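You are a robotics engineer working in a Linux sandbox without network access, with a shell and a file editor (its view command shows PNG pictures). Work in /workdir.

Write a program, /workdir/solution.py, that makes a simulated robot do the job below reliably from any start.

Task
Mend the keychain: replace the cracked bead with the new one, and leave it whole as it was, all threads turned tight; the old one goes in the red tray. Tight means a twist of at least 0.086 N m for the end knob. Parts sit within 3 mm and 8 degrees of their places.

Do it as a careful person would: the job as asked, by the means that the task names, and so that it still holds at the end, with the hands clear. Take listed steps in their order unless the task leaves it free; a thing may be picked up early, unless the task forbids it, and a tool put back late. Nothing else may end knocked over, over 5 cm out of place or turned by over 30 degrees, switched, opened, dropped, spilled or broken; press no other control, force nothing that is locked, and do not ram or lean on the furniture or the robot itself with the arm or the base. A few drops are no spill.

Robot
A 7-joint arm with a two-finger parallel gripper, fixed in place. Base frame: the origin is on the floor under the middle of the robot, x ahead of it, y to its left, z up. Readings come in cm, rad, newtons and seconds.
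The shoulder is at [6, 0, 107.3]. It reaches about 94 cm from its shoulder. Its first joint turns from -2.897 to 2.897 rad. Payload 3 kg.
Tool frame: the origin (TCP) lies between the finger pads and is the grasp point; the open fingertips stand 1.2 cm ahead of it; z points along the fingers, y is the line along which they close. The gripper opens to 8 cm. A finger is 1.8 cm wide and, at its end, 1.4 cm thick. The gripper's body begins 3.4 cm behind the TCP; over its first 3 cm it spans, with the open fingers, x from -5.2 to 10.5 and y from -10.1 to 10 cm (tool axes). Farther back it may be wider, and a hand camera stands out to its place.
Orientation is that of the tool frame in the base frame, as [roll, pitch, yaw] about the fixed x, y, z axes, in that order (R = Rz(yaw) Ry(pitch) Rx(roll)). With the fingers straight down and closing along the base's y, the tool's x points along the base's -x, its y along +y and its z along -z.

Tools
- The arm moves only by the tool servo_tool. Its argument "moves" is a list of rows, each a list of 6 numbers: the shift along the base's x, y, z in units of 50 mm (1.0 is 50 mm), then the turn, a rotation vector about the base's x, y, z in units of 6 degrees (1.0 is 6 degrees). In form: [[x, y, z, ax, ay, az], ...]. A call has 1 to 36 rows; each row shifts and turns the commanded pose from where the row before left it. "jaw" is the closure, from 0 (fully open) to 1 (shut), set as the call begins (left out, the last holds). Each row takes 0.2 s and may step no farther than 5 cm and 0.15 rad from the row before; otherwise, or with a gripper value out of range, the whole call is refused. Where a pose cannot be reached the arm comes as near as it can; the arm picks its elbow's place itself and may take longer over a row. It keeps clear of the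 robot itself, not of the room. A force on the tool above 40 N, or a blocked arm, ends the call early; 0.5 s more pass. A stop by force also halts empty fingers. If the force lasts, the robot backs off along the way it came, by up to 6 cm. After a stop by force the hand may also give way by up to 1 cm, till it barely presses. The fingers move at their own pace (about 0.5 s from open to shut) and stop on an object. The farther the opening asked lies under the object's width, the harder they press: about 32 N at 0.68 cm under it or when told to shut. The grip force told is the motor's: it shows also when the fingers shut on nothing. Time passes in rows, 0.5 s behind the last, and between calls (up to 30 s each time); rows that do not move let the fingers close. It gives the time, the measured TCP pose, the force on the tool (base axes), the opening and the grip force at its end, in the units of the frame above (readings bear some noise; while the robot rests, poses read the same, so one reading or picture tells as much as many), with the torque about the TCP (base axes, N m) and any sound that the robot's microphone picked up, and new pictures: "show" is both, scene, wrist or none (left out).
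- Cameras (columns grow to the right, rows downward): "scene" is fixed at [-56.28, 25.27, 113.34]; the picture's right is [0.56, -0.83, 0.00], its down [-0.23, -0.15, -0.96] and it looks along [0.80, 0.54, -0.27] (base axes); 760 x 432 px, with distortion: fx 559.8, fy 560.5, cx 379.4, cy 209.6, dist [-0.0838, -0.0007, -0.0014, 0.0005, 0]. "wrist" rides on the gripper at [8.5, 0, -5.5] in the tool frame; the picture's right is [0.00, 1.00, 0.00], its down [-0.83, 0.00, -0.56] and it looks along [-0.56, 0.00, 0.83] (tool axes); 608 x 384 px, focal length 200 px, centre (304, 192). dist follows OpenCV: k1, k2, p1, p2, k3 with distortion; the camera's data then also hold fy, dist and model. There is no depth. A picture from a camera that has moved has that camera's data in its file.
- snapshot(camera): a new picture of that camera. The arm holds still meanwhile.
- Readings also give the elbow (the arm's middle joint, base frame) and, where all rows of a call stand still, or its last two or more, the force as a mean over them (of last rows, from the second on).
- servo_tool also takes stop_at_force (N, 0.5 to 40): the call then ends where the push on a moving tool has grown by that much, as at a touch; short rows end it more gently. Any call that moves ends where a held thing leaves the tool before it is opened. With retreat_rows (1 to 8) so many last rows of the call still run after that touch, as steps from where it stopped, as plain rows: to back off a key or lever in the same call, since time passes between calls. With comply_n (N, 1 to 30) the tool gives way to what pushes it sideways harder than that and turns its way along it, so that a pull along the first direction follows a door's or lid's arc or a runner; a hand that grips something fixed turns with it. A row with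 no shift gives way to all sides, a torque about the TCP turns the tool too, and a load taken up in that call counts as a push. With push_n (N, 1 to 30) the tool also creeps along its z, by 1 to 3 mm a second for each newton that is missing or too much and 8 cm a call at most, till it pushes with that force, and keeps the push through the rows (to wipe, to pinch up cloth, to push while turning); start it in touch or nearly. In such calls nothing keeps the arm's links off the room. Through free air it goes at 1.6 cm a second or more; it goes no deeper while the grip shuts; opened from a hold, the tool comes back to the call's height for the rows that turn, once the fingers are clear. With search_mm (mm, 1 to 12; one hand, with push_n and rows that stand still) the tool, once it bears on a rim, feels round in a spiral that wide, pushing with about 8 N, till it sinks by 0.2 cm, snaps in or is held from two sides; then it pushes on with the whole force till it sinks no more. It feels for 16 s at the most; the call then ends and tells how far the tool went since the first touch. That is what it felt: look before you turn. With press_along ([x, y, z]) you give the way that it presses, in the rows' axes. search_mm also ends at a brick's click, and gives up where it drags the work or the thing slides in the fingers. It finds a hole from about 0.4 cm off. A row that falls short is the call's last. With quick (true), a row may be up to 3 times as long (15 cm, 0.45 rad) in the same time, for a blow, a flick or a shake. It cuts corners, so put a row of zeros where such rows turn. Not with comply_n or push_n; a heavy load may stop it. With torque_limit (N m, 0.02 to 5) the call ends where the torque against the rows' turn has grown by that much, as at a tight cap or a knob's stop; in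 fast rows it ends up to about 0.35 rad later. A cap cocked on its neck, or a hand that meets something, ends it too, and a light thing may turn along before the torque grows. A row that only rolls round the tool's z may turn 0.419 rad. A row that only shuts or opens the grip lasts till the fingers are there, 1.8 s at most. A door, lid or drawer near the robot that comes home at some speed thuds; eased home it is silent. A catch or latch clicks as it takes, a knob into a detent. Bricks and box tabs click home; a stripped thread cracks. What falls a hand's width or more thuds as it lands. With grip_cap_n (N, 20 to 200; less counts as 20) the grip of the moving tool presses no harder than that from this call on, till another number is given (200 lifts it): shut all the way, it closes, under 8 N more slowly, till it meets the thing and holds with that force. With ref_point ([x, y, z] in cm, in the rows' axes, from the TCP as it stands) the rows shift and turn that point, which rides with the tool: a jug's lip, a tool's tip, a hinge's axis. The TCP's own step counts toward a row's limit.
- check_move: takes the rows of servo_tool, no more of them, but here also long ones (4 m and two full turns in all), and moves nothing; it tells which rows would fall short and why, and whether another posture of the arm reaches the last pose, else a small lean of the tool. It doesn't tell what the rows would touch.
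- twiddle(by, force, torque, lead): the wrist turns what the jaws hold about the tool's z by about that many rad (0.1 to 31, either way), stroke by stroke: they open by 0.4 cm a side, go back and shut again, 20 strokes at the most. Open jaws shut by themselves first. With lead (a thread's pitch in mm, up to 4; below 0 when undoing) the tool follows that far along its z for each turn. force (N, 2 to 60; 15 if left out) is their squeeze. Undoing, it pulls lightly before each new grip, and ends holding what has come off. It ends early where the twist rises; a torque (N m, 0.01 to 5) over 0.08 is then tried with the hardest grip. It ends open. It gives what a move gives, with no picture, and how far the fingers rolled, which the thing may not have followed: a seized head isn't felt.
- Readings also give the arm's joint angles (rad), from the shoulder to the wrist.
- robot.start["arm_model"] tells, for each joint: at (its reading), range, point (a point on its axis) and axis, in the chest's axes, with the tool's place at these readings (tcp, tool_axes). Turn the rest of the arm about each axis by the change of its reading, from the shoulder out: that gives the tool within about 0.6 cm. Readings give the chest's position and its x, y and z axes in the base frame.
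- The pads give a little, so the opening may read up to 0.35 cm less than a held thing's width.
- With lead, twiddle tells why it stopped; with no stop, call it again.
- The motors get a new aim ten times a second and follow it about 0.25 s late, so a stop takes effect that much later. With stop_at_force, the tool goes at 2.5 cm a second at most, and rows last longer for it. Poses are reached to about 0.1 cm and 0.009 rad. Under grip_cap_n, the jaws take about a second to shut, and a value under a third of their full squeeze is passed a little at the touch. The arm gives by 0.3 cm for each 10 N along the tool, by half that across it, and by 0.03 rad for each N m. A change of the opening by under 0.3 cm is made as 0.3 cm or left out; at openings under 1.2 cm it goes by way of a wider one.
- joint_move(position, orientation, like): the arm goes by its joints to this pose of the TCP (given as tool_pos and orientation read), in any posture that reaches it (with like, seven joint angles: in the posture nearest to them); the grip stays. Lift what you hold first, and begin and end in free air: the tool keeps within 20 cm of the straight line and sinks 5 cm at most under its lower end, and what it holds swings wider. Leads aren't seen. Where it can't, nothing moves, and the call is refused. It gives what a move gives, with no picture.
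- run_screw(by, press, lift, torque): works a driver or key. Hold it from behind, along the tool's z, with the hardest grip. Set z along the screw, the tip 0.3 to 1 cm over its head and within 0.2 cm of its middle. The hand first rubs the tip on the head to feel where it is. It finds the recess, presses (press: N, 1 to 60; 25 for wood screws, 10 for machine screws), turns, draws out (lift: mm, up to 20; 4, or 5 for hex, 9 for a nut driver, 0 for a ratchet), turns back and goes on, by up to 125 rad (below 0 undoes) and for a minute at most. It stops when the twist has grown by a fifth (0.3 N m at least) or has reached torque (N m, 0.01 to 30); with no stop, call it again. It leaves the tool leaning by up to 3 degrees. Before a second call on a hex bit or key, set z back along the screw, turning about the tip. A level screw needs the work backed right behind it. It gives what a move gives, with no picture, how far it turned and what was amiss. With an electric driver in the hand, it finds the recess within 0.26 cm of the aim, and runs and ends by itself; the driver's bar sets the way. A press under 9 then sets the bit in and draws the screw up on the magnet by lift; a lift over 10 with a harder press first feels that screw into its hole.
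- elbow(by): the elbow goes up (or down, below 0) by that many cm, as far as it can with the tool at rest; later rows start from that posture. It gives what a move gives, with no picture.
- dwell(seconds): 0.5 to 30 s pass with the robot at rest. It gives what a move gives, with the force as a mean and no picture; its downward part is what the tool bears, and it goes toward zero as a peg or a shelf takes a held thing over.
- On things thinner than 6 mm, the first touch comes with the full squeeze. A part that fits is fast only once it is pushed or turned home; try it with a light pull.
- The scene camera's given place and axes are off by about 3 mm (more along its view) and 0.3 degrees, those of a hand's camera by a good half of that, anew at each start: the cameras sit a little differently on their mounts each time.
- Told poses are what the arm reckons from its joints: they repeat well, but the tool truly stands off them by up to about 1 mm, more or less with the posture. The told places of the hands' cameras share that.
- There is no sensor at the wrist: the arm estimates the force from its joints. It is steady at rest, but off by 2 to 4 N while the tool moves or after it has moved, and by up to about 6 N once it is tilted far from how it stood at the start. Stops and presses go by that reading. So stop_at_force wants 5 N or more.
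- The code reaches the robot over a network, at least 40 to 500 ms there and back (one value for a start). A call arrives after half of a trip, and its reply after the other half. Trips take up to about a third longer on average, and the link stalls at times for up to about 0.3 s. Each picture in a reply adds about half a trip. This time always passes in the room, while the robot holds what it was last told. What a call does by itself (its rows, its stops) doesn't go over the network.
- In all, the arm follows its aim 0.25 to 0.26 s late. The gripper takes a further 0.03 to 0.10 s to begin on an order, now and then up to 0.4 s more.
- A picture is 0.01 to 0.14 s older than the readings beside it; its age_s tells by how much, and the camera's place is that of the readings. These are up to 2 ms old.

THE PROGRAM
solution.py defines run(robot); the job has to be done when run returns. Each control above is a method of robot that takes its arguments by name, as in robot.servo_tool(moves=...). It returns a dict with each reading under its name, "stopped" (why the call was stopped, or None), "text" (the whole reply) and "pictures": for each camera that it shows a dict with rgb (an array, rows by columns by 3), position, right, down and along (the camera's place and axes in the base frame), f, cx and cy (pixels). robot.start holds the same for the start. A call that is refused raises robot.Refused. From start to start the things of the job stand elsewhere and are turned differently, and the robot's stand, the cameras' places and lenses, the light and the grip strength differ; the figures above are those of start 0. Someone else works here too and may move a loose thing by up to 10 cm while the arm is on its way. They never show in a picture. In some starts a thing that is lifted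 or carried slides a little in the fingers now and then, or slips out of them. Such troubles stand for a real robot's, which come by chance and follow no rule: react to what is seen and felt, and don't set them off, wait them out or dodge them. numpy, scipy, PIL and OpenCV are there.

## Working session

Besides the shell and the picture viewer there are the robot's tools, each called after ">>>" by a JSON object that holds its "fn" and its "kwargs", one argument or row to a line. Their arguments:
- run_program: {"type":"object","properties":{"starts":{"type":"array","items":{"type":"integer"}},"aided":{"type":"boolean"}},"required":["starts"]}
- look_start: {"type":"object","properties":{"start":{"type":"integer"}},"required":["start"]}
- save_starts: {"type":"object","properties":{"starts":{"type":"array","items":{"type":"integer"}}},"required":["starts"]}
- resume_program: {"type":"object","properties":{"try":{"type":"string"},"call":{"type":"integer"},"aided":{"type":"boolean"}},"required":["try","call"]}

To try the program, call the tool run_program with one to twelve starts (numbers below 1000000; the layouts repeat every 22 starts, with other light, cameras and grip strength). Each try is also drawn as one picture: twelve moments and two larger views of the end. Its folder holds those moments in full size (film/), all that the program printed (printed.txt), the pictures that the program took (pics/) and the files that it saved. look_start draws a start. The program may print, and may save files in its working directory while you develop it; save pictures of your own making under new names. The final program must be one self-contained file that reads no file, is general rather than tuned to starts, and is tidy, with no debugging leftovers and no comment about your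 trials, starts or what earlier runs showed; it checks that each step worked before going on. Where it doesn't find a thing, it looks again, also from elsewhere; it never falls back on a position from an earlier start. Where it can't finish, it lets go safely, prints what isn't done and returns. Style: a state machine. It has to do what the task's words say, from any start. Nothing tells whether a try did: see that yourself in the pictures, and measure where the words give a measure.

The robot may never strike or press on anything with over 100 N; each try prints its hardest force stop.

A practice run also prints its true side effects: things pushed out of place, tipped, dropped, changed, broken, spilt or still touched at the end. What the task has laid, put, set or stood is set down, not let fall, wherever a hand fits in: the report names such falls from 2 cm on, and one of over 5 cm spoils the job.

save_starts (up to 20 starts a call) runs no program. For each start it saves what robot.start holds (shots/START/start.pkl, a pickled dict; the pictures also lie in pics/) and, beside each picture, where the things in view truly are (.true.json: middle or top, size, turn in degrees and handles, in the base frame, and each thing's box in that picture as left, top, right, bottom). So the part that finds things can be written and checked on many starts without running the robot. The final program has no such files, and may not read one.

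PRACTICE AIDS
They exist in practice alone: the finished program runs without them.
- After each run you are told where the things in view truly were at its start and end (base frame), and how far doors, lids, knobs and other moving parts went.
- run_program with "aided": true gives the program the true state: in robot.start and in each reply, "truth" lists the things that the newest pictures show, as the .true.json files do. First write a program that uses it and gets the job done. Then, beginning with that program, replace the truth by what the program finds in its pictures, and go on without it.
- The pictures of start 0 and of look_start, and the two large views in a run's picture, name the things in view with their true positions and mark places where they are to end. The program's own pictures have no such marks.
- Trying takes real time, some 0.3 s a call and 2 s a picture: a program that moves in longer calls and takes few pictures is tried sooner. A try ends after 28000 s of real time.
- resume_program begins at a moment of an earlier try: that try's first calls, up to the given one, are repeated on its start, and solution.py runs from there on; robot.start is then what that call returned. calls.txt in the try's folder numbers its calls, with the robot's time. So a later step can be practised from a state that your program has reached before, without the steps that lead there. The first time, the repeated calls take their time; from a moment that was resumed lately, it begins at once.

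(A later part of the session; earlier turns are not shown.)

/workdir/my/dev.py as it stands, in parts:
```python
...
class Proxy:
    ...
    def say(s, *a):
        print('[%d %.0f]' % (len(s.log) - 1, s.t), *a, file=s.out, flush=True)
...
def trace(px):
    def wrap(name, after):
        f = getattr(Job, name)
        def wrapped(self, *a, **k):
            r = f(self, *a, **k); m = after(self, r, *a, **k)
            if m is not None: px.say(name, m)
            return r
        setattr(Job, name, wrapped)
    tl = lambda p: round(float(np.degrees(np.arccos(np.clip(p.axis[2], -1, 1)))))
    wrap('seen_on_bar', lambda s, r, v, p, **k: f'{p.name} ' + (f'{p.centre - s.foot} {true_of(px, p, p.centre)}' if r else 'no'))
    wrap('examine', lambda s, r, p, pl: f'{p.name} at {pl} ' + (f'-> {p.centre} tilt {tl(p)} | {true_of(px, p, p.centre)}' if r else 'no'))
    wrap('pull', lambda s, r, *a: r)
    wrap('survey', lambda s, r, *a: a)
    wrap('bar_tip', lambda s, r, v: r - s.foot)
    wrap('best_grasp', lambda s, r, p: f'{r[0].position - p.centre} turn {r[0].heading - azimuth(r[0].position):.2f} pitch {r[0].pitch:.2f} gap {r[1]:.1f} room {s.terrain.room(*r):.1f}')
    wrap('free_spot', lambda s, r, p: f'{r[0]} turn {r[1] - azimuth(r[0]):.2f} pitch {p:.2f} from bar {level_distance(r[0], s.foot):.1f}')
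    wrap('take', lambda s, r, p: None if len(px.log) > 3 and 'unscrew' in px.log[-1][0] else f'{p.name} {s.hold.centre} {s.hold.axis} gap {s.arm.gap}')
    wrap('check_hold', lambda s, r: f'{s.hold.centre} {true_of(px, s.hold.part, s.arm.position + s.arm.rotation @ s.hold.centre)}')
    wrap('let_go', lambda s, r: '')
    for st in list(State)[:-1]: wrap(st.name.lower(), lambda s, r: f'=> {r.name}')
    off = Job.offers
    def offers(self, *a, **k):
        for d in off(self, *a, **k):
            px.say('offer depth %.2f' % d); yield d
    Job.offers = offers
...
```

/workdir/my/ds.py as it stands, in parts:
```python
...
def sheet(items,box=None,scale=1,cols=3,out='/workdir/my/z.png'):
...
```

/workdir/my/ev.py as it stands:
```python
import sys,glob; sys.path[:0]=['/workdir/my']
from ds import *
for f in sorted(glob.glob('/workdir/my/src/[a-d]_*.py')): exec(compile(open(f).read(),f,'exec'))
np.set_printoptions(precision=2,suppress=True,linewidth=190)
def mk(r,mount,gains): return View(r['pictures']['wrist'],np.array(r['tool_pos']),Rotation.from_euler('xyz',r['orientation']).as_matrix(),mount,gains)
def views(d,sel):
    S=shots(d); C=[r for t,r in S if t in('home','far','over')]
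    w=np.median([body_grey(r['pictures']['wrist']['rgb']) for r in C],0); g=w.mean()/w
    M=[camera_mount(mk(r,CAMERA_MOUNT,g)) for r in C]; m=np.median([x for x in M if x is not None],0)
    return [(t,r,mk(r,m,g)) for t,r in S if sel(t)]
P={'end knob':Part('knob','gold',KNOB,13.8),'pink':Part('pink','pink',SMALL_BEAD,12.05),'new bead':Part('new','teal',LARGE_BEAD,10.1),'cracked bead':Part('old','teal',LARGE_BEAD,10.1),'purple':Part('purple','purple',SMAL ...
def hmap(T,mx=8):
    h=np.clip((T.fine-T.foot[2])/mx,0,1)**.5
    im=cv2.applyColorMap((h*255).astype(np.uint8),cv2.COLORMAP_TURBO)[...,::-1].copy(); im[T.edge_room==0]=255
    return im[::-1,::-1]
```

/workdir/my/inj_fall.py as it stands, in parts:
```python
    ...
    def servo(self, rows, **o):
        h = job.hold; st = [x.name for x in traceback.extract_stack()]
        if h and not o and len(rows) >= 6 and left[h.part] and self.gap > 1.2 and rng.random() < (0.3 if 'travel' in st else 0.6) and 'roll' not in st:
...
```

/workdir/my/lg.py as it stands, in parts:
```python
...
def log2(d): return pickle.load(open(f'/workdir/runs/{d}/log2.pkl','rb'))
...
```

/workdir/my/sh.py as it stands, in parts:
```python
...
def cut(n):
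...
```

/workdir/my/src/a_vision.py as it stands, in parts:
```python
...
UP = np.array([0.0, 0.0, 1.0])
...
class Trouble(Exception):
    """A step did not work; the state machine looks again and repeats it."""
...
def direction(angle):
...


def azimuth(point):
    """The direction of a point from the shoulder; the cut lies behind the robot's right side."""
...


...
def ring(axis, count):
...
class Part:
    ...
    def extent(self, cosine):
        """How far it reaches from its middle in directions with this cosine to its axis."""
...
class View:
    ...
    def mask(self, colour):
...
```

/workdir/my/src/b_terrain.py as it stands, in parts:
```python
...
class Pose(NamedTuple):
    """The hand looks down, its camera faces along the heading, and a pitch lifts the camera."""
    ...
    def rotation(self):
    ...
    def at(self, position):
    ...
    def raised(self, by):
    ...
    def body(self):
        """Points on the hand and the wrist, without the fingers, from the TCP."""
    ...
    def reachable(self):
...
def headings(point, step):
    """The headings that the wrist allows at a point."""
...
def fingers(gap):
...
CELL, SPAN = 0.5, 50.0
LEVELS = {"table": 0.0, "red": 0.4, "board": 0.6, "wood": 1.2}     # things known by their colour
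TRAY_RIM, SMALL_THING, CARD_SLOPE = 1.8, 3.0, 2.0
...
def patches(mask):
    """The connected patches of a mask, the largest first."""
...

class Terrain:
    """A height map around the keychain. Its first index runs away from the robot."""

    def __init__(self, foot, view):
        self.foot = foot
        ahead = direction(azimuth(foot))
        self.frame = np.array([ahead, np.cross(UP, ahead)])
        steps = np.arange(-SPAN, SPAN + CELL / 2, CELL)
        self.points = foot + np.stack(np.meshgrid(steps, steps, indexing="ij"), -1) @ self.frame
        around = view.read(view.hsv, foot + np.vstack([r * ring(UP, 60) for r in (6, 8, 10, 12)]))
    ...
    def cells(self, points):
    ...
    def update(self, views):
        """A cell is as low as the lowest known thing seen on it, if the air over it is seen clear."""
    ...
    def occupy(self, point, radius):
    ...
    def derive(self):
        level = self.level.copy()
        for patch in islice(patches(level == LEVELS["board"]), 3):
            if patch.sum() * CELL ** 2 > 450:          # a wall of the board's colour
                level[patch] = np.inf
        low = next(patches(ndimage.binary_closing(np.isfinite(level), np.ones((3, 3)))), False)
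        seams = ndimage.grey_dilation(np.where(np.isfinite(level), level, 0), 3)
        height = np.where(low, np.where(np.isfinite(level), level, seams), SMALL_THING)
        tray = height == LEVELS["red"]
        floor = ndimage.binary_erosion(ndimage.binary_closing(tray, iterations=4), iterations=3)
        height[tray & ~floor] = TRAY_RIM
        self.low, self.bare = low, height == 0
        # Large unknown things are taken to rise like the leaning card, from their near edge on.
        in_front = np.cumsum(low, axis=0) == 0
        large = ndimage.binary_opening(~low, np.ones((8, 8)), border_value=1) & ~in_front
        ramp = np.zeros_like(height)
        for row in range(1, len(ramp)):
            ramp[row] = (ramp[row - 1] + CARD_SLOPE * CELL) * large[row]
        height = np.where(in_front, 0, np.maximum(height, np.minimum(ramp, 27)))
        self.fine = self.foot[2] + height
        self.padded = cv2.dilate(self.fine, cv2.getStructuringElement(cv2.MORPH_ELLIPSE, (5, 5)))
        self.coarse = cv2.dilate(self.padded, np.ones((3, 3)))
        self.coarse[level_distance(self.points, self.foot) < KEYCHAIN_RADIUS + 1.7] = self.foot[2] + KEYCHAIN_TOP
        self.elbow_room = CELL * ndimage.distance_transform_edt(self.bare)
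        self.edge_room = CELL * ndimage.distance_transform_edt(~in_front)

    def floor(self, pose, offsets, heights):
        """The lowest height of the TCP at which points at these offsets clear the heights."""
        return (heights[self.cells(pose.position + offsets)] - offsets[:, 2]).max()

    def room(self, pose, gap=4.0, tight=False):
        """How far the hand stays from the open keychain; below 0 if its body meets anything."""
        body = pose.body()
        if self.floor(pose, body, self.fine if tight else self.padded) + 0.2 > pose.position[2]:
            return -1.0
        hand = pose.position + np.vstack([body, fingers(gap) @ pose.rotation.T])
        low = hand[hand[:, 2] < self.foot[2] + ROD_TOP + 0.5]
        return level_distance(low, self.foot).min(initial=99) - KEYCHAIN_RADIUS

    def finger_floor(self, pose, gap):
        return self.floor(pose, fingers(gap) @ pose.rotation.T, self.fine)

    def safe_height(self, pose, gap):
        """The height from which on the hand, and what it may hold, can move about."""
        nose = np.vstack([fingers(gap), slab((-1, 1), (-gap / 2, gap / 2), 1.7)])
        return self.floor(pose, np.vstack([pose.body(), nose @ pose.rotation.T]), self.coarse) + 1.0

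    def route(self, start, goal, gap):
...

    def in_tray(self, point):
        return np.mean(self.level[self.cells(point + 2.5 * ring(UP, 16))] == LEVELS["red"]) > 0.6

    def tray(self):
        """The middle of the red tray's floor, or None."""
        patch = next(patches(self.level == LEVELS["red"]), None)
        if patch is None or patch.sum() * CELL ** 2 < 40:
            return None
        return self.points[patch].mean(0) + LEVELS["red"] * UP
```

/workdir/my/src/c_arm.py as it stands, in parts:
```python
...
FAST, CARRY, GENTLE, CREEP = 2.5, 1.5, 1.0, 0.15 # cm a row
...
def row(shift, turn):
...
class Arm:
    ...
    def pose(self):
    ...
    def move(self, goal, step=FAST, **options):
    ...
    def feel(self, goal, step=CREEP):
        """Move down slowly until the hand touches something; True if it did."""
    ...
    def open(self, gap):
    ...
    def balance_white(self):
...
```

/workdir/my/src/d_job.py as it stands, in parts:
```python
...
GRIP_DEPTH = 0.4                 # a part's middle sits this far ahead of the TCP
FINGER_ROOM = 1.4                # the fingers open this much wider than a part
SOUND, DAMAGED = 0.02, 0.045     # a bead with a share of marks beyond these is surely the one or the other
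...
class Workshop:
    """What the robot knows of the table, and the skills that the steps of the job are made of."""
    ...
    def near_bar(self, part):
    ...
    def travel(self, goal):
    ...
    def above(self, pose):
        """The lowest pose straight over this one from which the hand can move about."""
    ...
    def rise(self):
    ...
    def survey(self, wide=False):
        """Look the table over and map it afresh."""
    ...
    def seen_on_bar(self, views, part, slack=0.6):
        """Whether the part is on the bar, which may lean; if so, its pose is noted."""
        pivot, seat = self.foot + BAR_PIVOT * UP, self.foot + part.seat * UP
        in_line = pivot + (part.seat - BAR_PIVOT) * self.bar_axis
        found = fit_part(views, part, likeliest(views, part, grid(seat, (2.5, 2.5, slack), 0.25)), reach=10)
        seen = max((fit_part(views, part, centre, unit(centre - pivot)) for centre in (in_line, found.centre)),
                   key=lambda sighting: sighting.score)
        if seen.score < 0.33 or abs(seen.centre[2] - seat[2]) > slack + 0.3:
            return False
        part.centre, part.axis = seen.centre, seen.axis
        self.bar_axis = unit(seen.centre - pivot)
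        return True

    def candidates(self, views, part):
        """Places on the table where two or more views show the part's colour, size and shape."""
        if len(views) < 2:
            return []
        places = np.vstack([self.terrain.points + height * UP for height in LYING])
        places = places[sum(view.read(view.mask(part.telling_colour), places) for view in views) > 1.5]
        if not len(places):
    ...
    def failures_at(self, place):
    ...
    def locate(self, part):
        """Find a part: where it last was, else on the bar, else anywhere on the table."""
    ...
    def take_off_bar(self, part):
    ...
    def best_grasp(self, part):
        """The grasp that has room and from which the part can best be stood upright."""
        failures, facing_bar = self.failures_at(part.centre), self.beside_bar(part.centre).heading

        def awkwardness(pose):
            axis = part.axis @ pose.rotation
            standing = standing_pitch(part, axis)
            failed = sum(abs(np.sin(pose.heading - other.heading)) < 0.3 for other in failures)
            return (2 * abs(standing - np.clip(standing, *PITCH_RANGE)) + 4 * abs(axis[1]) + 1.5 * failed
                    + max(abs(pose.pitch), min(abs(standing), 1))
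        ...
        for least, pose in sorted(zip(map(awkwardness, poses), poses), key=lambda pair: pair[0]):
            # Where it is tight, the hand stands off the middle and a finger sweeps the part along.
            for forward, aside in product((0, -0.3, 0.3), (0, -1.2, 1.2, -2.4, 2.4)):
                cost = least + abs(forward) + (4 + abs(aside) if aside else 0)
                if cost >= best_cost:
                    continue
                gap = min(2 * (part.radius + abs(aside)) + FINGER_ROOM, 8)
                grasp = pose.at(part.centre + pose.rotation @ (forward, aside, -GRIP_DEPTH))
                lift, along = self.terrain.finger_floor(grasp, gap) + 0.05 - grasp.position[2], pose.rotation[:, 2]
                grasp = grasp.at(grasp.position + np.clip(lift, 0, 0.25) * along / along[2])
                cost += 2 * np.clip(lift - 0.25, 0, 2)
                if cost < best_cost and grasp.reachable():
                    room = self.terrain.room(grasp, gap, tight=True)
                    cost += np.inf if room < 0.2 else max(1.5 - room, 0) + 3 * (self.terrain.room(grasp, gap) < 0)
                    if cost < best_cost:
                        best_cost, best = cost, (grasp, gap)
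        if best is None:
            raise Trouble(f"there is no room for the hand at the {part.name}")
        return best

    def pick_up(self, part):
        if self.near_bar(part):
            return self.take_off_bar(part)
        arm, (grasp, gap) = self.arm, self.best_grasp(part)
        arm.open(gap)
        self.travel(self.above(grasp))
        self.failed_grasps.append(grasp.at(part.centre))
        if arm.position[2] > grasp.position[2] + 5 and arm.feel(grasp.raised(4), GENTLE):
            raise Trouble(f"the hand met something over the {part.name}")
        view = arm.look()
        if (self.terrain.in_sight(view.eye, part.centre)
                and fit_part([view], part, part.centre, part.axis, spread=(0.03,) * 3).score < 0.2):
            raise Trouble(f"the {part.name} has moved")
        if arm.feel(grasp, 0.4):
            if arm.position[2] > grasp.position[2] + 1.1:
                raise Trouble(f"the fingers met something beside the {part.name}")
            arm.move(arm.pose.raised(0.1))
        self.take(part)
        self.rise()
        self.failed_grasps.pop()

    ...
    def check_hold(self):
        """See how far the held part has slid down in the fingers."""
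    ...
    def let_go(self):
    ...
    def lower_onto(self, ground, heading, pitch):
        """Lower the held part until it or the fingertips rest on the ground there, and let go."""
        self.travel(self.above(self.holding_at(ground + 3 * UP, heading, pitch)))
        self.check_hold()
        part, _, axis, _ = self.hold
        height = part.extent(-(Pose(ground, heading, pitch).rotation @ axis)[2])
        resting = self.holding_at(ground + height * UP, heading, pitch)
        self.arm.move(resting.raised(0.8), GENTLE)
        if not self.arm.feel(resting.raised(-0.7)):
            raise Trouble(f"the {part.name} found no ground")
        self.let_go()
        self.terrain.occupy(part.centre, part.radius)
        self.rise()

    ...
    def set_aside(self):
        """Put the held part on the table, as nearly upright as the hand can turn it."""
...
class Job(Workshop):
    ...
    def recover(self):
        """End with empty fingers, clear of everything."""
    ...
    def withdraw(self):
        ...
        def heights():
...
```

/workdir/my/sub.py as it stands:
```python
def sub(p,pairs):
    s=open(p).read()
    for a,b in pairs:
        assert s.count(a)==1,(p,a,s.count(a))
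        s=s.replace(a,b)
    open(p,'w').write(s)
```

View /workdir/my/z.png

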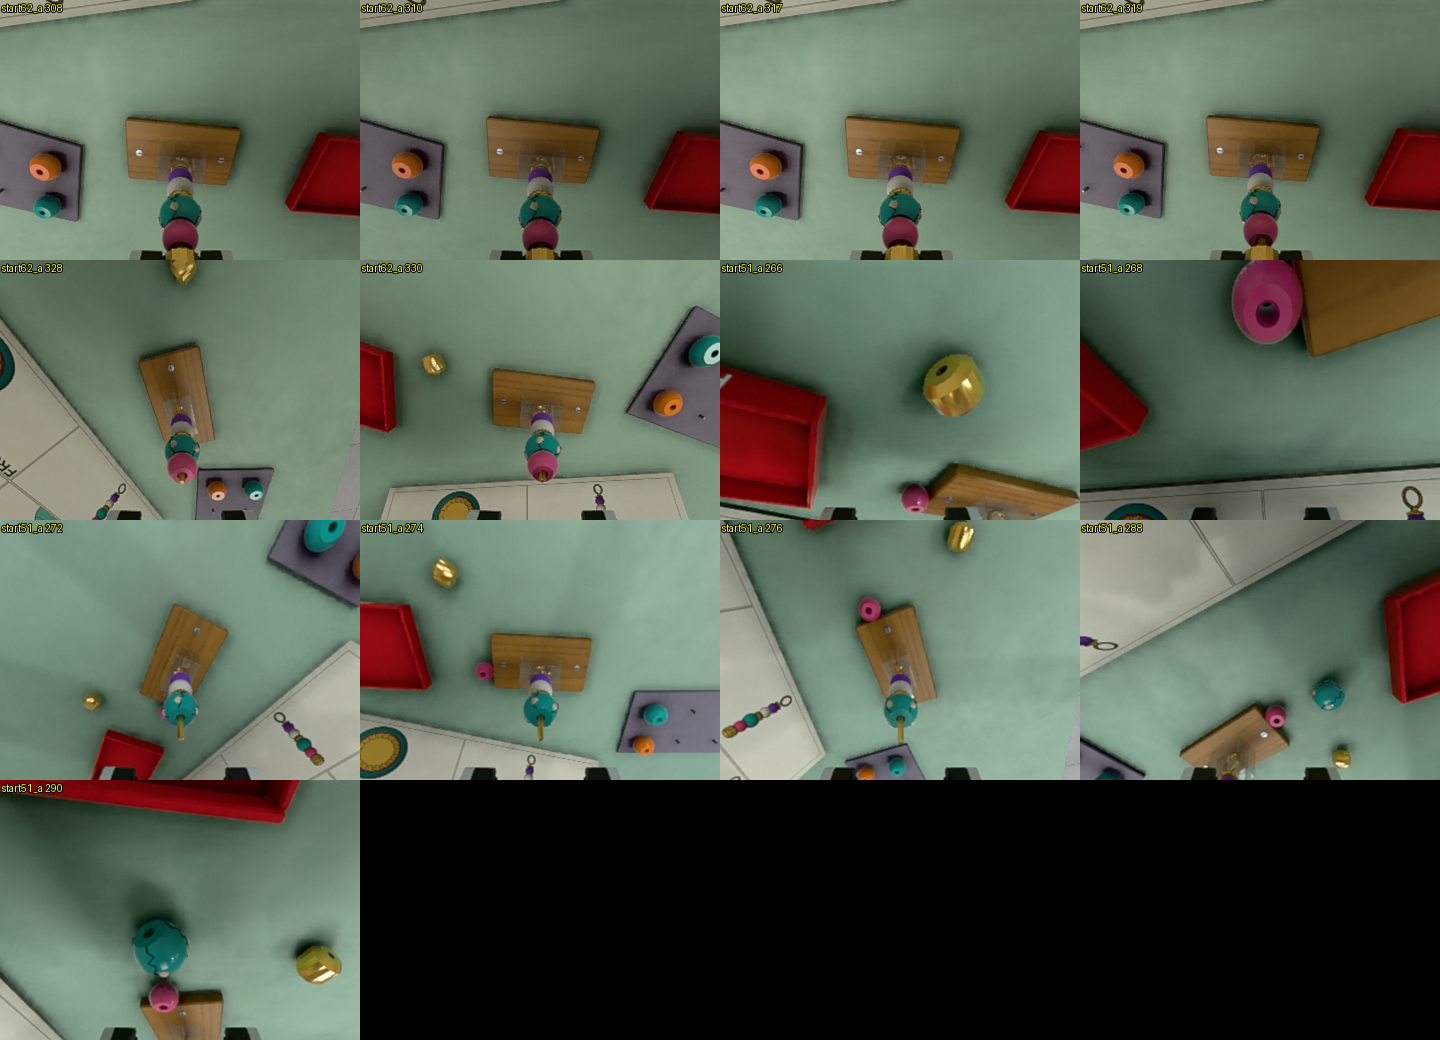

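```bash
cd /workdir/my && python - <<'E'
from sub import sub
sub('src/b_terrain.py',[
("""        tray = height == LEVELS["red"]
        floor = ndimage.binary_erosion(ndimage.binary_closing(tray, iterations=4), iterations=3)
        height[tray & ~floor] = TRAY_RIM
""","""        tray = convex(next(patches(level == LEVELS["red"]), np.zeros(level.shape, bool)))
        self.tray_area = ndimage.binary_erosion(tray)
        height[tray & ~ndimage.binary_erosion(tray, iterations=3) & low] = TRAY_RIM
"""),
("""class Terrain:
""","""def convex(mask):
    \"\"\"The convex hull of a mask.\"\"\"
    filled = np.zeros(mask.shape, np.uint8)
    if mask.any():
        cv2.fillConvexPoly(filled, cv2.convexHull(np.argwhere(mask)[:, ::-1].astype(np.int32)), 1)
    return filled > 0


class Terrain:
"""),
("""    def floor(self, pose, offsets, heights):
        \"\"\"The lowest height of the TCP at which points at these offsets clear the heights.\"\"\"
        return (heights[self.cells(pose.position + offsets)] - offsets[:, 2]).max()
""","""    def depths(self, pose, offsets, heights):
        \"\"\"How deep points at these offsets from the TCP lie under the heights.\"\"\"
        points = pose.position + offsets
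        return heights[self.cells(points)] - points[:, 2]
"""),
("if self.floor(pose, body, self.fine if tight else self.padded) + 0.2 > pose.position[2]:","if self.depths(pose, body, self.fine if tight else self.padded).max() > -0.2:"),
("""    def finger_floor(self, pose, gap):
        return self.floor(pose, fingers(gap) @ pose.rotation.T, self.fine)
""","""    def finger_depths(self, pose, gap):
        return self.depths(pose, fingers(gap) @ pose.rotation.T, self.fine)

    def straddles_tray(self, pose, gap):
        \"\"\"Whether the fingers would close on the tray's wall.\"\"\"
        tips = pose.position + np.outer((-1, 0, 1), (gap / 2 + 0.5) * pose.rotation[:, 1])
        return len(set(self.in_tray(tips))) > 1
"""),
("""        return self.floor(pose, np.vstack([pose.body(), nose @ pose.rotation.T]), self.coarse) + 1.0
""","""        hand = np.vstack([pose.body(), nose @ pose.rotation.T])
        return pose.position[2] + self.depths(pose, hand, self.coarse).max() + 1.0
"""),
("""    def in_tray(self, point):
        return np.mean(self.level[self.cells(point + 2.5 * ring(UP, 16))] == LEVELS["red"]) > 0.6
""","""    def in_tray(self, points):
        return self.tray_area[self.cells(points)]
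"""),
("""        patch = next(patches(self.level == LEVELS["red"]), None)
        if patch is None or patch.sum() * CELL ** 2 < 40:
            return None
        return self.points[patch].mean(0) + LEVELS["red"] * UP
""","""        if self.tray_area.sum() * CELL ** 2 < 35:
            return None
        return self.points[self.tray_area].mean(0) + LEVELS["red"] * UP
"""),
])
sub('src/d_job.py',[
("""                lift, along = self.terrain.finger_floor(grasp, gap) + 0.05 - grasp.position[2], pose.rotation[:, 2]
                grasp = grasp.at(grasp.position + np.clip(lift, 0, 0.25) * along / along[2])
                cost += 2 * np.clip(lift - 0.25, 0, 2)
                if cost < best_cost and grasp.reachable():
""","""                depths, along = self.terrain.finger_depths(grasp, gap) + 0.05, pose.rotation[:, 2]
                grasp = grasp.at(grasp.position + np.clip(depths.max(), 0, 0.25) * along / along[2])
                clashes = np.clip(depths - 0.25, 0, 2)
                cost += clashes.max() + 20 * clashes.mean()
                if cost < best_cost and grasp.reachable() and not self.terrain.straddles_tray(grasp, gap):
"""),
("""        self.check_hold()
        part, _, axis, _ = self.hold
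        height""","""        part, _, axis, _ = self.hold
        height"""),
("""        self.arm.move(resting.raised(0.8), GENTLE)
        if not self.arm.feel(resting.raised(-0.7)):""","""        self.arm.move(resting.raised(1.2), GENTLE)
        if not self.arm.feel(resting.raised(-1.2)):"""),
])
E
cat > t36.py <<'E'
from sh import *
C=cut('033_start57_a'); foot=np.array([52.05,56.15,73.97])
E1=[v for i,t,r,v in C if i<160]; E2=[v for i,t,r,v in C if 160<i<175 and 'examine' in t]
V=[v for i,t,r,v in cut('033_start57_s')][-4:]
T=Terrain(foot,V[-1]); T.update(V); a=hmap(T,3); a[T.tray_area[::-1,::-1]]//=2; print(T.tray(),T.tray_area.sum()/4)
T.update(E1[:2]); T.update(E1[2:]); T.update(E2); c=np.array([63.52,46.76,75.5]); T.occupy(c,1.015); b=hmap(T,3); b[T.tray_area[::-1,::-1]]//=2; print(T.tray(),T.tray_area.sum()/4)
W=Workshop.__new__(Workshop); W.failed_grasps=[]; W.foot=foot; W.terrain=T; k=P['pink']
for ax in (0,0.5,1,1.5,2,2.5):
    k.centre=c; k.axis=direction(ax); W.failed_grasps=[]; o=[]
    for _ in range(3):
        g,gap=W.best_grasp(k); W.failed_grasps.append(g.at(c)); o.append('h%.2f p%.2f g%.1f off%s'%(g.heading-np.pi/4,g.pitch,gap,((g.position-c)@T.frame.T).round(1)))
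    print(ax,o)
sheet([('',a[75:125,100:165]),('',b[75:125,100:165])],scale=7,cols=2)
E
python cut.py 033_start57 s:8-22 && python t36.py
```

```text
s [(8, 'find'), (10, 'find'), (13, 'views_from_above'), (15, 'views_from_above'), (17, 'views_from_above'), (19, 'views_from_above'), (22, 'look_at_bar')]
[65.08 41.88 74.37] 93.5
[65.4  41.6  74.37] 104.25
0 ['h0.90 p-0.48 g3.4 off[-0. -0.]', 'h0.90 p-0.48 g3.4 off[-0. -0.]', 'h0.90 p-0.48 g3.4 off[-0. -0.]']
0.5 ['h0.90 p-0.48 g3.4 off[-0. -0.]', 'h0.90 p-0.48 g3.4 off[-0. -0.]', 'h0.90 p-0.48 g3.4 off[-0. -0.]']
1 ['h0.90 p-0.48 g3.4 off[-0. -0.]', 'h0.90 p-0.48 g3.4 off[-0. -0.]', 'h0.90 p-0.48 g3.4 off[-0. -0.]']
1.5 ['h0.90 p-0.48 g3.4 off[-0. -0.]', 'h0.90 p-0.48 g3.4 off[-0. -0.]', 'h0.90 p-0.48 g3.4 off[-0. -0.]']
2 ['h1.05 p-0.48 g3.4 off[-0.2 -0.3]', 'h1.05 p-0.48 g3.4 off[-0.2 -0.3]', 'h1.05 p-0.48 g3.4 off[-0.2 -0.3]']
2.5 ['h1.05 p-0.48 g3.4 off[-0.2 -0.3]', 'h1.05 p-0.48 g3.4 off[-0.2 -0.3]', 'h1.05 p-0.48 g3.4 off[-0.2 -0.3]']
```

View /workdir/my/z.png

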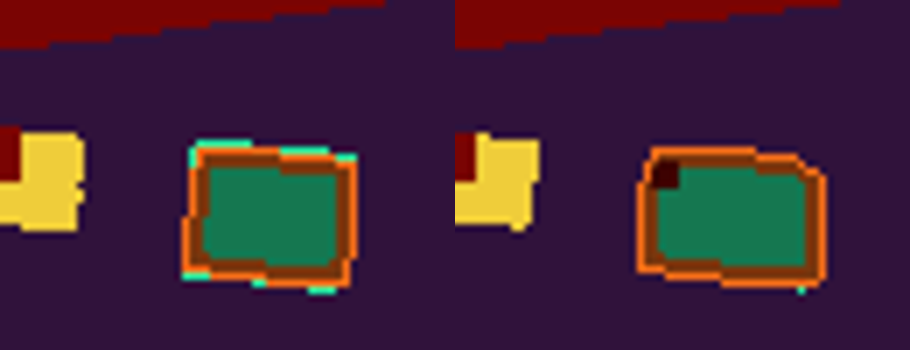

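```bash
cd /workdir/my && python - <<'E'
from sub import sub
sub('src/d_job.py',[
("""    def pick_up(self, part):
        if self.near_bar(part):
            return self.take_off_bar(part)
        arm, (grasp, gap) = self.arm, self.best_grasp(part)
""","""    def roll_free(self, part):
        \"\"\"Roll a part out of a tight place, with the tips of the shut fingers on its top.\"\"\"
        arm, way = self.arm, self.terrain.way_out(part.centre)
        top = part.centre + part.extent(part.axis[2]) * UP - 0.5 * way
        poses = [Pose(top, *angles) for angles in product(headings(top, 0.15), np.arange(-0.4, 0.6, 0.1))]
        poses.sort(key=lambda pose: 3 * abs(pose.pitch) + abs(direction(pose.heading) @ way))
        for pose in poses:
            start = pose.at(top - FINGER_REACH * pose.rotation[:, 2])
            ends = start, start.at(start.position + 2.5 * way - 0.5 * UP)
            if all(end.reachable() and self.terrain.room(end, 0, tight=True) > 0.2 for end in ends):
                arm.open(0)
                self.travel(self.above(start))
                arm.feel(start.raised(-0.6), 0.4)
                arm.servo([row(0.25 * way, 0 * UP)] * 10, push_n=4, press_along=[0, 0, -1])
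                self.rise()
                return self.failed_grasps.clear()

    def pick_up(self, part):
        if self.near_bar(part):
            return self.take_off_bar(part)
        best = self.best_grasp(part)
        if best is None or len(self.failures_at(part.centre)) == 2:
            self.failed_grasps.append(Pose(part.centre, np.nan))
            self.roll_free(part)
            raise Trouble(f"the {part.name} lay in a tight place")
        arm, (grasp, gap) = self.arm, best
"""),
("""        if best is None:
            raise Trouble(f"there is no room for the hand at the {part.name}")
        return best
""","""        return best
"""),
("FINGER_ROOM = 1.4 ","FINGER_REACH = 1.2               # the fingertips stand this far ahead of the TCP\nFINGER_ROOM = 1.4 "),
])
sub('src/b_terrain.py',[
("""    def in_tray(self, points):""","""    def way_out(self, point):
        \"\"\"The direction in which a part at a point has the lowest ground, short of the tray's wall.\"\"\"
        def obstruction(way):
            swath = point + 3 * way + 1.5 * ring(UP, 12)
            return self.fine[self.cells(swath)].mean() + 3 * np.mean(self.in_tray(swath) != self.in_tray(point))
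        return min(ring(UP, 24), key=obstruction)

    def in_tray(self, points):"""),
])
E
sed -i "s/    wrap('best_grasp', lambda s, r, p: f'/    wrap('roll_free', lambda s, r, p: str(s.terrain.way_out(p.centre)) + str(s.arm.pose[1:]))\n    wrap('best_grasp', lambda s, r, p: r and f'/" dev.py
cat > inj_t.py <<'E'
def inject(px, job):
    def run():
        a = job.arm; a.balance_white(); job.foot = np.array([52.05, 56.15, 73.97]); job.survey(); a.open(4.5)
        job.pink.centre = np.array([63.5, 46.7, 75.5])
        for k in range(6):
            try:
                job.locate(job.pink)
                if k == 0: job.roll_free(job.pink); continue
                job.pick_up(job.pink); job.set_aside(); break
            except Trouble as t: print('T', t); job.recover()
        job.withdraw(); print('end')
    job.run = run
E
./build.sh dev inj_t.py
```

```text
1560 ../solution.py
```

>>> {"fn": "resume_program", "kwargs": {
  "try": "033_start57",
  "call": 159,
  "aided": true
}}

```text
start 57: the program ran to its end; ended at 461 s after 98 calls; force stops 0; side effects: none; picture: runs/034_start57/film.png
truly, at the start (base frame, cm): small bead middle [52.0, 56.2, 79.5], turned -45.0 degrees; small bead middle [52.0, 56.2, 81.2], turned -45.0 degrees; spacer bead middle [52.0, 56.2, 82.5], turned -45.0 degrees; new bead middle [34.5, 58.7, 75.7], turned -73.0 degrees; small bead middle [52.0, 56.2, 86.0], turned -45.0 degrees; end knob middle [52.0, 56.2, 87.8], turned -45.0 degrees; cracked bead middle [52.0, 56.2, 84.1], turned -45.0 degrees; red tray top [64.7, 42.1, 74.4], turned -45.0 degrees
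truly, at the end (base frame, cm): small bead middle [52.0, 56.2, 79.5], turned -42.0 degrees; small bead middle [52.0, 56.2, 81.2], turned -42.0 degrees; spacer bead middle [52.0, 56.2, 82.5], turned -42.0 degrees; new bead middle [34.5, 58.7, 75.7], turned -73.0 degrees; small bead middle [53.7, 41.5, 75.0], turned 26.0 degrees; end knob middle [54.6, 45.3, 74.9], turned -116.0 degrees; cracked bead middle [52.0, 56.2, 84.1], turned -42.0 degrees; red tray top [64.4, 42.5, 74.4], turned -48.0 degrees; keychain bar middle [52.0, 56.2, 81.3], turned -42.0 degrees; large bead middle [39.7, 60.2, 75.7], turned -73.0 degrees; scrap tray middle [64.4, 42.5, 74.9], turned -48.0 degrees; bead peg board middle [34.8, 67.2, 74.7], turned -73.0 degrees
3 troubles; end
```

```bash
cd /workdir/my && cut -c1-190 ../runs/034_start57/notes.txt; python - <<'E'
import sys; sys.path.insert(0,'/workdir/my')
from lg import *
L=log2('034_start57')
for i,(t,kw,r) in enumerate(L):
    if 'roll_free' in t: print(i,t.split('/')[-2:],r['tool_pos'],r['contact_force'],r['finger_gap'],(r['stopped'] or '')[:60])
E
```

```text
[10 283] survey ()
[20 305] examine pink bead at [63.5 46.7 75.5] -> [63.43 46.74 75.35] tilt 74 | err [ 0.03  0.04 -0.05] tilt 66 yaw -71.0
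[26 318] roll_free [-0.5  -0.87  0.  ](np.float64(2.5865926535897934), np.float64(-5.421017737755027e-20))
[35 337] examine pink bead at [63.43 46.74 75.35] -> [63.01 45.18 75.45] tilt 90 | err [ 0.11 -0.22  0.15] tilt 90 yaw 37.0
[35 337] best_grasp [ 0.25 -0.41  0.55] turn -1.69 pitch 0.72 gap 3.4 room 10.4
[38 342] >> T the pink bead has moved
[49 363] examine pink bead at [63.01 45.18 75.45] -> [62.78 45.54 75.27] tilt 74 | err [-0.12  0.14 -0.03] tilt 90 yaw 37.0
[49 363] best_grasp [-0.04  0.03  0.74] turn 1.75 pitch 0.48 gap 3.4 room 1.6
[53 371] >> T the fingers met something beside the pink bead
[64 392] examine pink bead at [62.78 45.54 75.27] -> [63.08 45.51 75.38] tilt 74 | err [-0.02 -0.19  0.08] tilt 90 yaw 36.0
[64 392] best_grasp [ 0.25 -0.07  0.62] turn 2.20 pitch -0.40 gap 3.4 room 10.7
[70 409] roll_free [-0.5  -0.87  0.  ](np.float64(2.579559689981635), np.float64(0.005000108657860128))
[70 409] >> T the pink bead lay in a tight place
[82 428] examine pink bead at [63.08 45.51 75.38] -> [62.28 45.21 75.4 ] tilt 74 | err [-0.22 -0.09  0.1 ] tilt 90 yaw 40.0
[82 428] best_grasp [-0.11  0.17  0.47] turn 1.45 pitch 0.40 gap 3.4 room 1.5
[87 440] take pink bead [-0.04 -0.    0.56] [-0.22  0.89 -0.39] gap 1.92
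[88 442] free_spot [54.35 40.03 73.97] turn 1.30 pitch -0.48 from bar 16.3
[94 453] let_go 
[98 461] >> end
21 ['roll_free', 'open'] [63.44, 46.72, 79.63] [-1.0, -0.1, 2.7] 0.0 
22 ['travel', 'lift_elbow'] [63.41, 46.72, 79.62] [0.0, 2.0, 3.4] 0.0 
23 ['roll_free', 'travel'] [63.62, 47.13, 79.65] [-2.9, 0.8, 1.2] 0.0 
24 ['feel', 'move'] [63.67, 47.17, 77.64] [0.2, 0.0, 2.5] 0.0 stopped in row 7: the force on the tool changed by as much a
25 ['roll_free'] [62.33, 44.88, 77.61] [-0.7, -1.0, 2.9] 0.0 
26 ['rise', 'move'] [62.34, 44.9, 79.66] [1.6, 0.2, 2.9] 0.0 
65 ['roll_free', 'open'] [67.76, 41.52, 78.7] [-0.8, 2.1, 2.3] 0.0 
66 ['travel', 'lift_elbow'] [67.81, 41.54, 78.76] [0.2, -0.1, 2.0] 0.0 
67 ['roll_free', 'travel'] [63.3, 46.0, 79.63] [0.4, 1.0, 3.1] 0.0 
68 ['feel', 'move'] [63.33, 46.03, 77.54] [-0.6, 0.6, 2.3] 0.0 stopped in row 7: the force on the tool changed by as much a
69 ['pick_up', 'roll_free'] [61.94, 43.85, 77.62] [-1.3, -1.3, 5.9] 0.0 
70 ['rise', 'move'] [61.99, 43.78, 79.56] [1.5, 0.7, 2.4] 0.0 
```

```bash
cd /workdir/my && python - <<'E'
from sub import sub
sub('src/d_job.py',[
("""                arm.open(0)
                self.travel(self.above(start))
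                arm.feel(start.raised(-0.6), 0.4)
                arm.servo([row(0.25 * way, 0 * UP)] * 10, push_n=4, press_along=[0, 0, -1])
                self.rise()
                return self.failed_grasps.clear()
""","""                break
        else:
            return False
        self.failed_grasps.append(start.at(part.centre))
        arm.open(0)
        self.travel(self.above(start))
        if arm.feel(start.raised(-0.6), 0.4):
            arm.servo([row(0.25 * way, np.zeros(3))] * 10, push_n=4, press_along=[0, 0, -1])
        self.rise()
        return True
"""),
("""        if best is None or len(self.failures_at(part.centre)) == 2:
            self.failed_grasps.append(Pose(part.centre, np.nan))
            self.roll_free(part)
            raise Trouble(f"the {part.name} lay in a tight place")
""","""        if (best is None or len(self.failures_at(part.centre)) == 2) and self.roll_free(part):
            raise Trouble(f"the {part.name} had to be rolled out of a tight place first")
        if best is None:
            raise Trouble(f"there is no room for the hand at the {part.name}")
"""),
('''        """The grasp that has room and from which the part can best be stood upright."""''',
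 '''        """The grasp (pose, opening) that has room and from which the part can best be stood upright."""'''),
])
sub('src/b_terrain.py',[
("swath = point + 3 * way + 1.5 * ring(UP, 12)","swath = point + 3 * way + np.vstack([radius * ring(UP, 24) for radius in (1.2, 2.2, 3.2)])"),
])
E
cat > inj_tight.py <<'E'
ATTEMPTS = 30
SEED = 1
def inject(px, job):
    rng = np.random.default_rng(int(abs(px.start['tool_pos'][0]) * 100) + SEED); left = {job.knob: 2, job.pink: 2, job.new: 1, job.cracked: 1}
    def drop():
        T = job.terrain; h = job.hold; left[h.part] -= 1
        kind = ['corner', 'card'][left[h.part] % 2] if h.part is not job.new else 'card'
        for _ in range(200):
            if kind == 'corner':
                P = T.points[ndimage.binary_erosion(T.tray_area, iterations=2)]; d = direction(azimuth(job.foot) + np.pi / 4 + np.pi / 2 * rng.integers(4)); p = P[np.argmax(P @ d)]; z = 3.6
            else:
                v = rng.uniform(-14, 14); col = T.fine[112:150, int(100 + 2 * v)]; p = job.foot + np.array([6 + 0.5 * np.argmax(col > job.foot[2] + 2.9) - 0.9, v]) @ T.frame; z = 1.8
            pose = Pose(p + z * UP, rng.choice(headings(p, 0.1)), rng.choice([0, -0.3, -0.4]))
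            if pose.reachable() and T.room(pose, 2, tight=True) > 0.5: break
        else: return
        job.travel(job.above(pose)); job.arm.feel(pose, 0.5)
        px.say('INJECT', kind, h.part.name, T.frame @ (p - job.foot)); job.let_go(); raise Trouble('injected')
    for name in ('set_aside', 'offers', 'tray_pose'):
        def make(f):
            def g(self, *a, **k):
                if self.hold and left[self.hold.part] and self.hold.sure and abs(self.hold.axis[2]) > .95 and 'recover' not in [x.name for x in traceback.extract_stack()] and rng.random() < 0.8: drop()
                return f(self, *a, **k)
            return g
        setattr(Job, name, make(getattr(Job, name)))
E
./build.sh dev inj_tight.py
```

```text
1576 ../solution.py
```

>>> {"fn": "run_program", "kwargs": {
  "starts": [45,58,59,50],
  "aided": true
}}

```text
start 45: the program ran to its end; ended at 3672 s after 1731 calls; force stops 0; side effects: none; picture: runs/035_start45/film.png
truly, at the start (base frame, cm): small bead middle [2.0, 66.5, 79.5], turned 0.0 degrees; small bead middle [2.0, 66.5, 81.2], turned 0.0 degrees; spacer bead middle [2.0, 66.5, 82.5], turned 0.0 degrees; new bead middle [-11.9, 63.2, 75.7], turned 33.0 degrees; small bead middle [2.0, 66.5, 86.0], turned 0.0 degrees; end knob middle [2.0, 66.5, 87.8], turned 0.0 degrees; cracked bead middle [2.0, 66.5, 84.1], turned 0.0 degrees; red tray top [21.0, 65.5, 74.4], turned 0.0 degrees
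truly, at the end (base frame, cm): small bead middle [2.0, 66.5, 79.5], turned 3.0 degrees; small bead middle [2.0, 66.5, 81.2], turned 3.0 degrees; spacer bead middle [2.0, 66.5, 82.5], turned 3.0 degrees; new bead middle [2.0, 66.5, 84.1], turned 33.0 degrees; small bead middle [2.0, 66.5, 86.0], turned 4.0 degrees; end knob middle [20.7, 67.7, 75.4], turned 10.0 degrees; cracked bead middle [23.6, 63.7, 75.6], turned 0.0 degrees; red tray top [24.0, 65.1, 74.4], turned -1.0 degrees; keychain bar middle [2.0, 66.5, 81.3], turned 3.0 degrees; large bead middle [-14.8, 67.8, 75.7], turned 33.0 degrees; bead peg board middle [-20.1, 61.1, 74.7], turned 33.0 degrees; scrap tray middle [24.0, 65.1, 74.9], turned -1.0 degrees
37 troubles; Not done: start the end knob on its thread; tighten the end knob; check the keyc

start 58: the program ran to its end; ended at 3379 s after 1899 calls; force stops 0; side effects: none; picture: runs/035_start58/film.png
truly, at the start (base frame, cm): small bead middle [7.0, 71.5, 79.5], turned 0.0 degrees; small bead middle [7.0, 71.5, 81.2], turned 0.0 degrees; spacer bead middle [7.0, 71.5, 82.5], turned 0.0 degrees; new bead middle [-5.6, 59.2, 75.7], turned 4.0 degrees; small bead middle [7.0, 71.5, 86.0], turned 0.0 degrees; end knob middle [7.0, 71.5, 87.8], turned 0.0 degrees; cracked bead middle [7.0, 71.5, 84.1], turned 0.0 degrees; red tray top [26.0, 70.5, 74.4], turned 0.0 degrees; large bead middle [-5.9, 64.6, 75.7], turned 4.0 degrees; bead peg board middle [-13.9, 61.4, 74.7], turned 4.0 degrees; keychain bar middle [7.0, 71.5, 81.3], turned 0.0 degrees
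truly, at the end (base frame, cm): small bead middle [7.0, 71.5, 79.5], turned 3.0 degrees; small bead middle [7.0, 71.5, 81.2], turned 3.0 degrees; spacer bead middle [7.0, 71.5, 82.5], turned 3.0 degrees; new bead middle [7.0, 71.5, 84.1], turned 110.0 degrees; small bead middle [7.0, 71.5, 86.0], turned -111.0 degrees; end knob middle [29.3, 69.3, 75.3], turned -19.0 degrees; cracked bead middle [28.0, 72.2, 75.6], turned 76.0 degrees; red tray top [25.5, 72.0, 74.4], turned 0.0 degrees; keychain bar middle [7.0, 71.5, 81.3], turned 3.0 degrees; large bead middle [-5.9, 64.6, 75.7], turned 4.0 degrees; bead peg board middle [-13.9, 61.4, 74.7], turned 4.0 degrees; scrap tray middle [25.5, 72.0, 74.9], turned 0.0 degrees; leaflet middle [14.7, 93.1, 87.3], turned 1.0 degrees
35 troubles; Not done: start the end knob on its thread; tighten the end knob; check the keyc

start 59: the program ran to its end; ended at 1274 s after 532 calls; force stops 0; side effects: none; picture: runs/035_start59/film.png
truly, at the start (base frame, cm): small bead middle [2.0, 71.5, 79.5], turned 0.0 degrees; small bead middle [2.0, 71.5, 81.2], turned 0.0 degrees; spacer bead middle [2.0, 71.5, 82.5], turned 0.0 degrees; new bead middle [-15.5, 64.9, 75.7], turned -3.0 degrees; small bead middle [2.0, 71.5, 86.0], turned 0.0 degrees; end knob middle [2.0, 71.5, 87.8], turned 0.0 degrees; cracked bead middle [2.0, 71.5, 84.1], turned 0.0 degrees; red tray top [21.0, 70.5, 74.4], turned 0.0 degrees; scrap tray middle [21.0, 70.5, 74.9], turned 0.0 degrees
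truly, at the end (base frame, cm): small bead middle [2.0, 71.5, 79.5], turned -6.0 degrees; small bead middle [2.0, 71.5, 81.2], turned -6.0 degrees; spacer bead middle [2.0, 71.5, 82.5], turned -6.0 degrees; new bead middle [2.0, 71.5, 84.1], turned 71.0 degrees; small bead middle [2.0, 71.5, 86.0], turned -45.0 degrees; end knob middle [2.0, 71.5, 87.8], turned 68.0 degrees; cracked bead middle [20.0, 70.1, 75.5], turned 18.0 degrees; red tray top [20.9, 70.5, 74.4], turned 0.0 degrees; keychain bar middle [2.0, 71.5, 81.3], turned -4.0 degrees; large bead middle [-15.2, 70.3, 75.7], turned -3.0 degrees; scrap tray middle [20.9, 70.5, 74.9], turned 0.0 degrees; bead peg board middle [-23.5, 68.0, 74.7], turned -3.0 degrees; leaflet middle [-8.0, 90.9, 87.3], turned 7.0 degrees
7 troubles; The keychain is mended.

start 50: the program ran to its end; ended at 1300 s after 599 calls; force stops 0; side effects: none; picture: runs/035_start50/film.png
truly, at the start (base frame, cm): small bead middle [48.4, 52.7, 79.5], turned -45.0 degrees; small bead middle [48.4, 52.7, 81.2], turned -45.0 degrees; spacer bead middle [48.4, 52.7, 82.5], turned -45.0 degrees; new bead middle [36.2, 43.2, 75.7], turned -43.0 degrees; small bead middle [48.4, 52.7, 86.0], turned -45.0 degrees; end knob middle [48.4, 52.7, 87.8], turned -45.0 degrees; cracked bead middle [48.4, 52.7, 84.1], turned -45.0 degrees; red tray top [61.2, 38.5, 74.4], turned -45.0 degrees; large bead middle [39.9, 47.1, 75.7], turned -43.0 degrees; keychain bar middle [48.4, 52.7, 81.3], turned -45.0 degrees; bead peg board middle [32.2, 50.7, 74.7], turned -43.0 degrees; scrap tray middle [61.2, 38.5, 74.9], turned -45.0 degrees
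truly, at the end (base frame, cm): small bead middle [48.4, 52.7, 79.5], turned -49.0 degrees; small bead middle [48.4, 52.7, 81.2], turned -49.0 degrees; spacer bead middle [48.4, 52.7, 82.5], turned -49.0 degrees; new bead middle [48.4, 52.7, 84.1], turned -50.0 degrees; small bead middle [48.4, 52.7, 86.0], turned 105.0 degrees; end knob middle [48.4, 52.7, 87.8], turned -86.0 degrees; cracked bead middle [60.5, 38.3, 75.5], turned 93.0 degrees; red tray top [61.2, 38.6, 74.4], turned -45.0 degrees; large bead middle [40.0, 45.3, 75.7], turned -45.0 degrees; keychain bar middle [48.4, 52.7, 81.3], turned -49.0 degrees; bead peg board middle [32.3, 49.0, 74.7], turned -45.0 degrees; scrap tray middle [61.2, 38.6, 74.9], turned -45.0 degrees
9 troubles; The keychain is mended.
```

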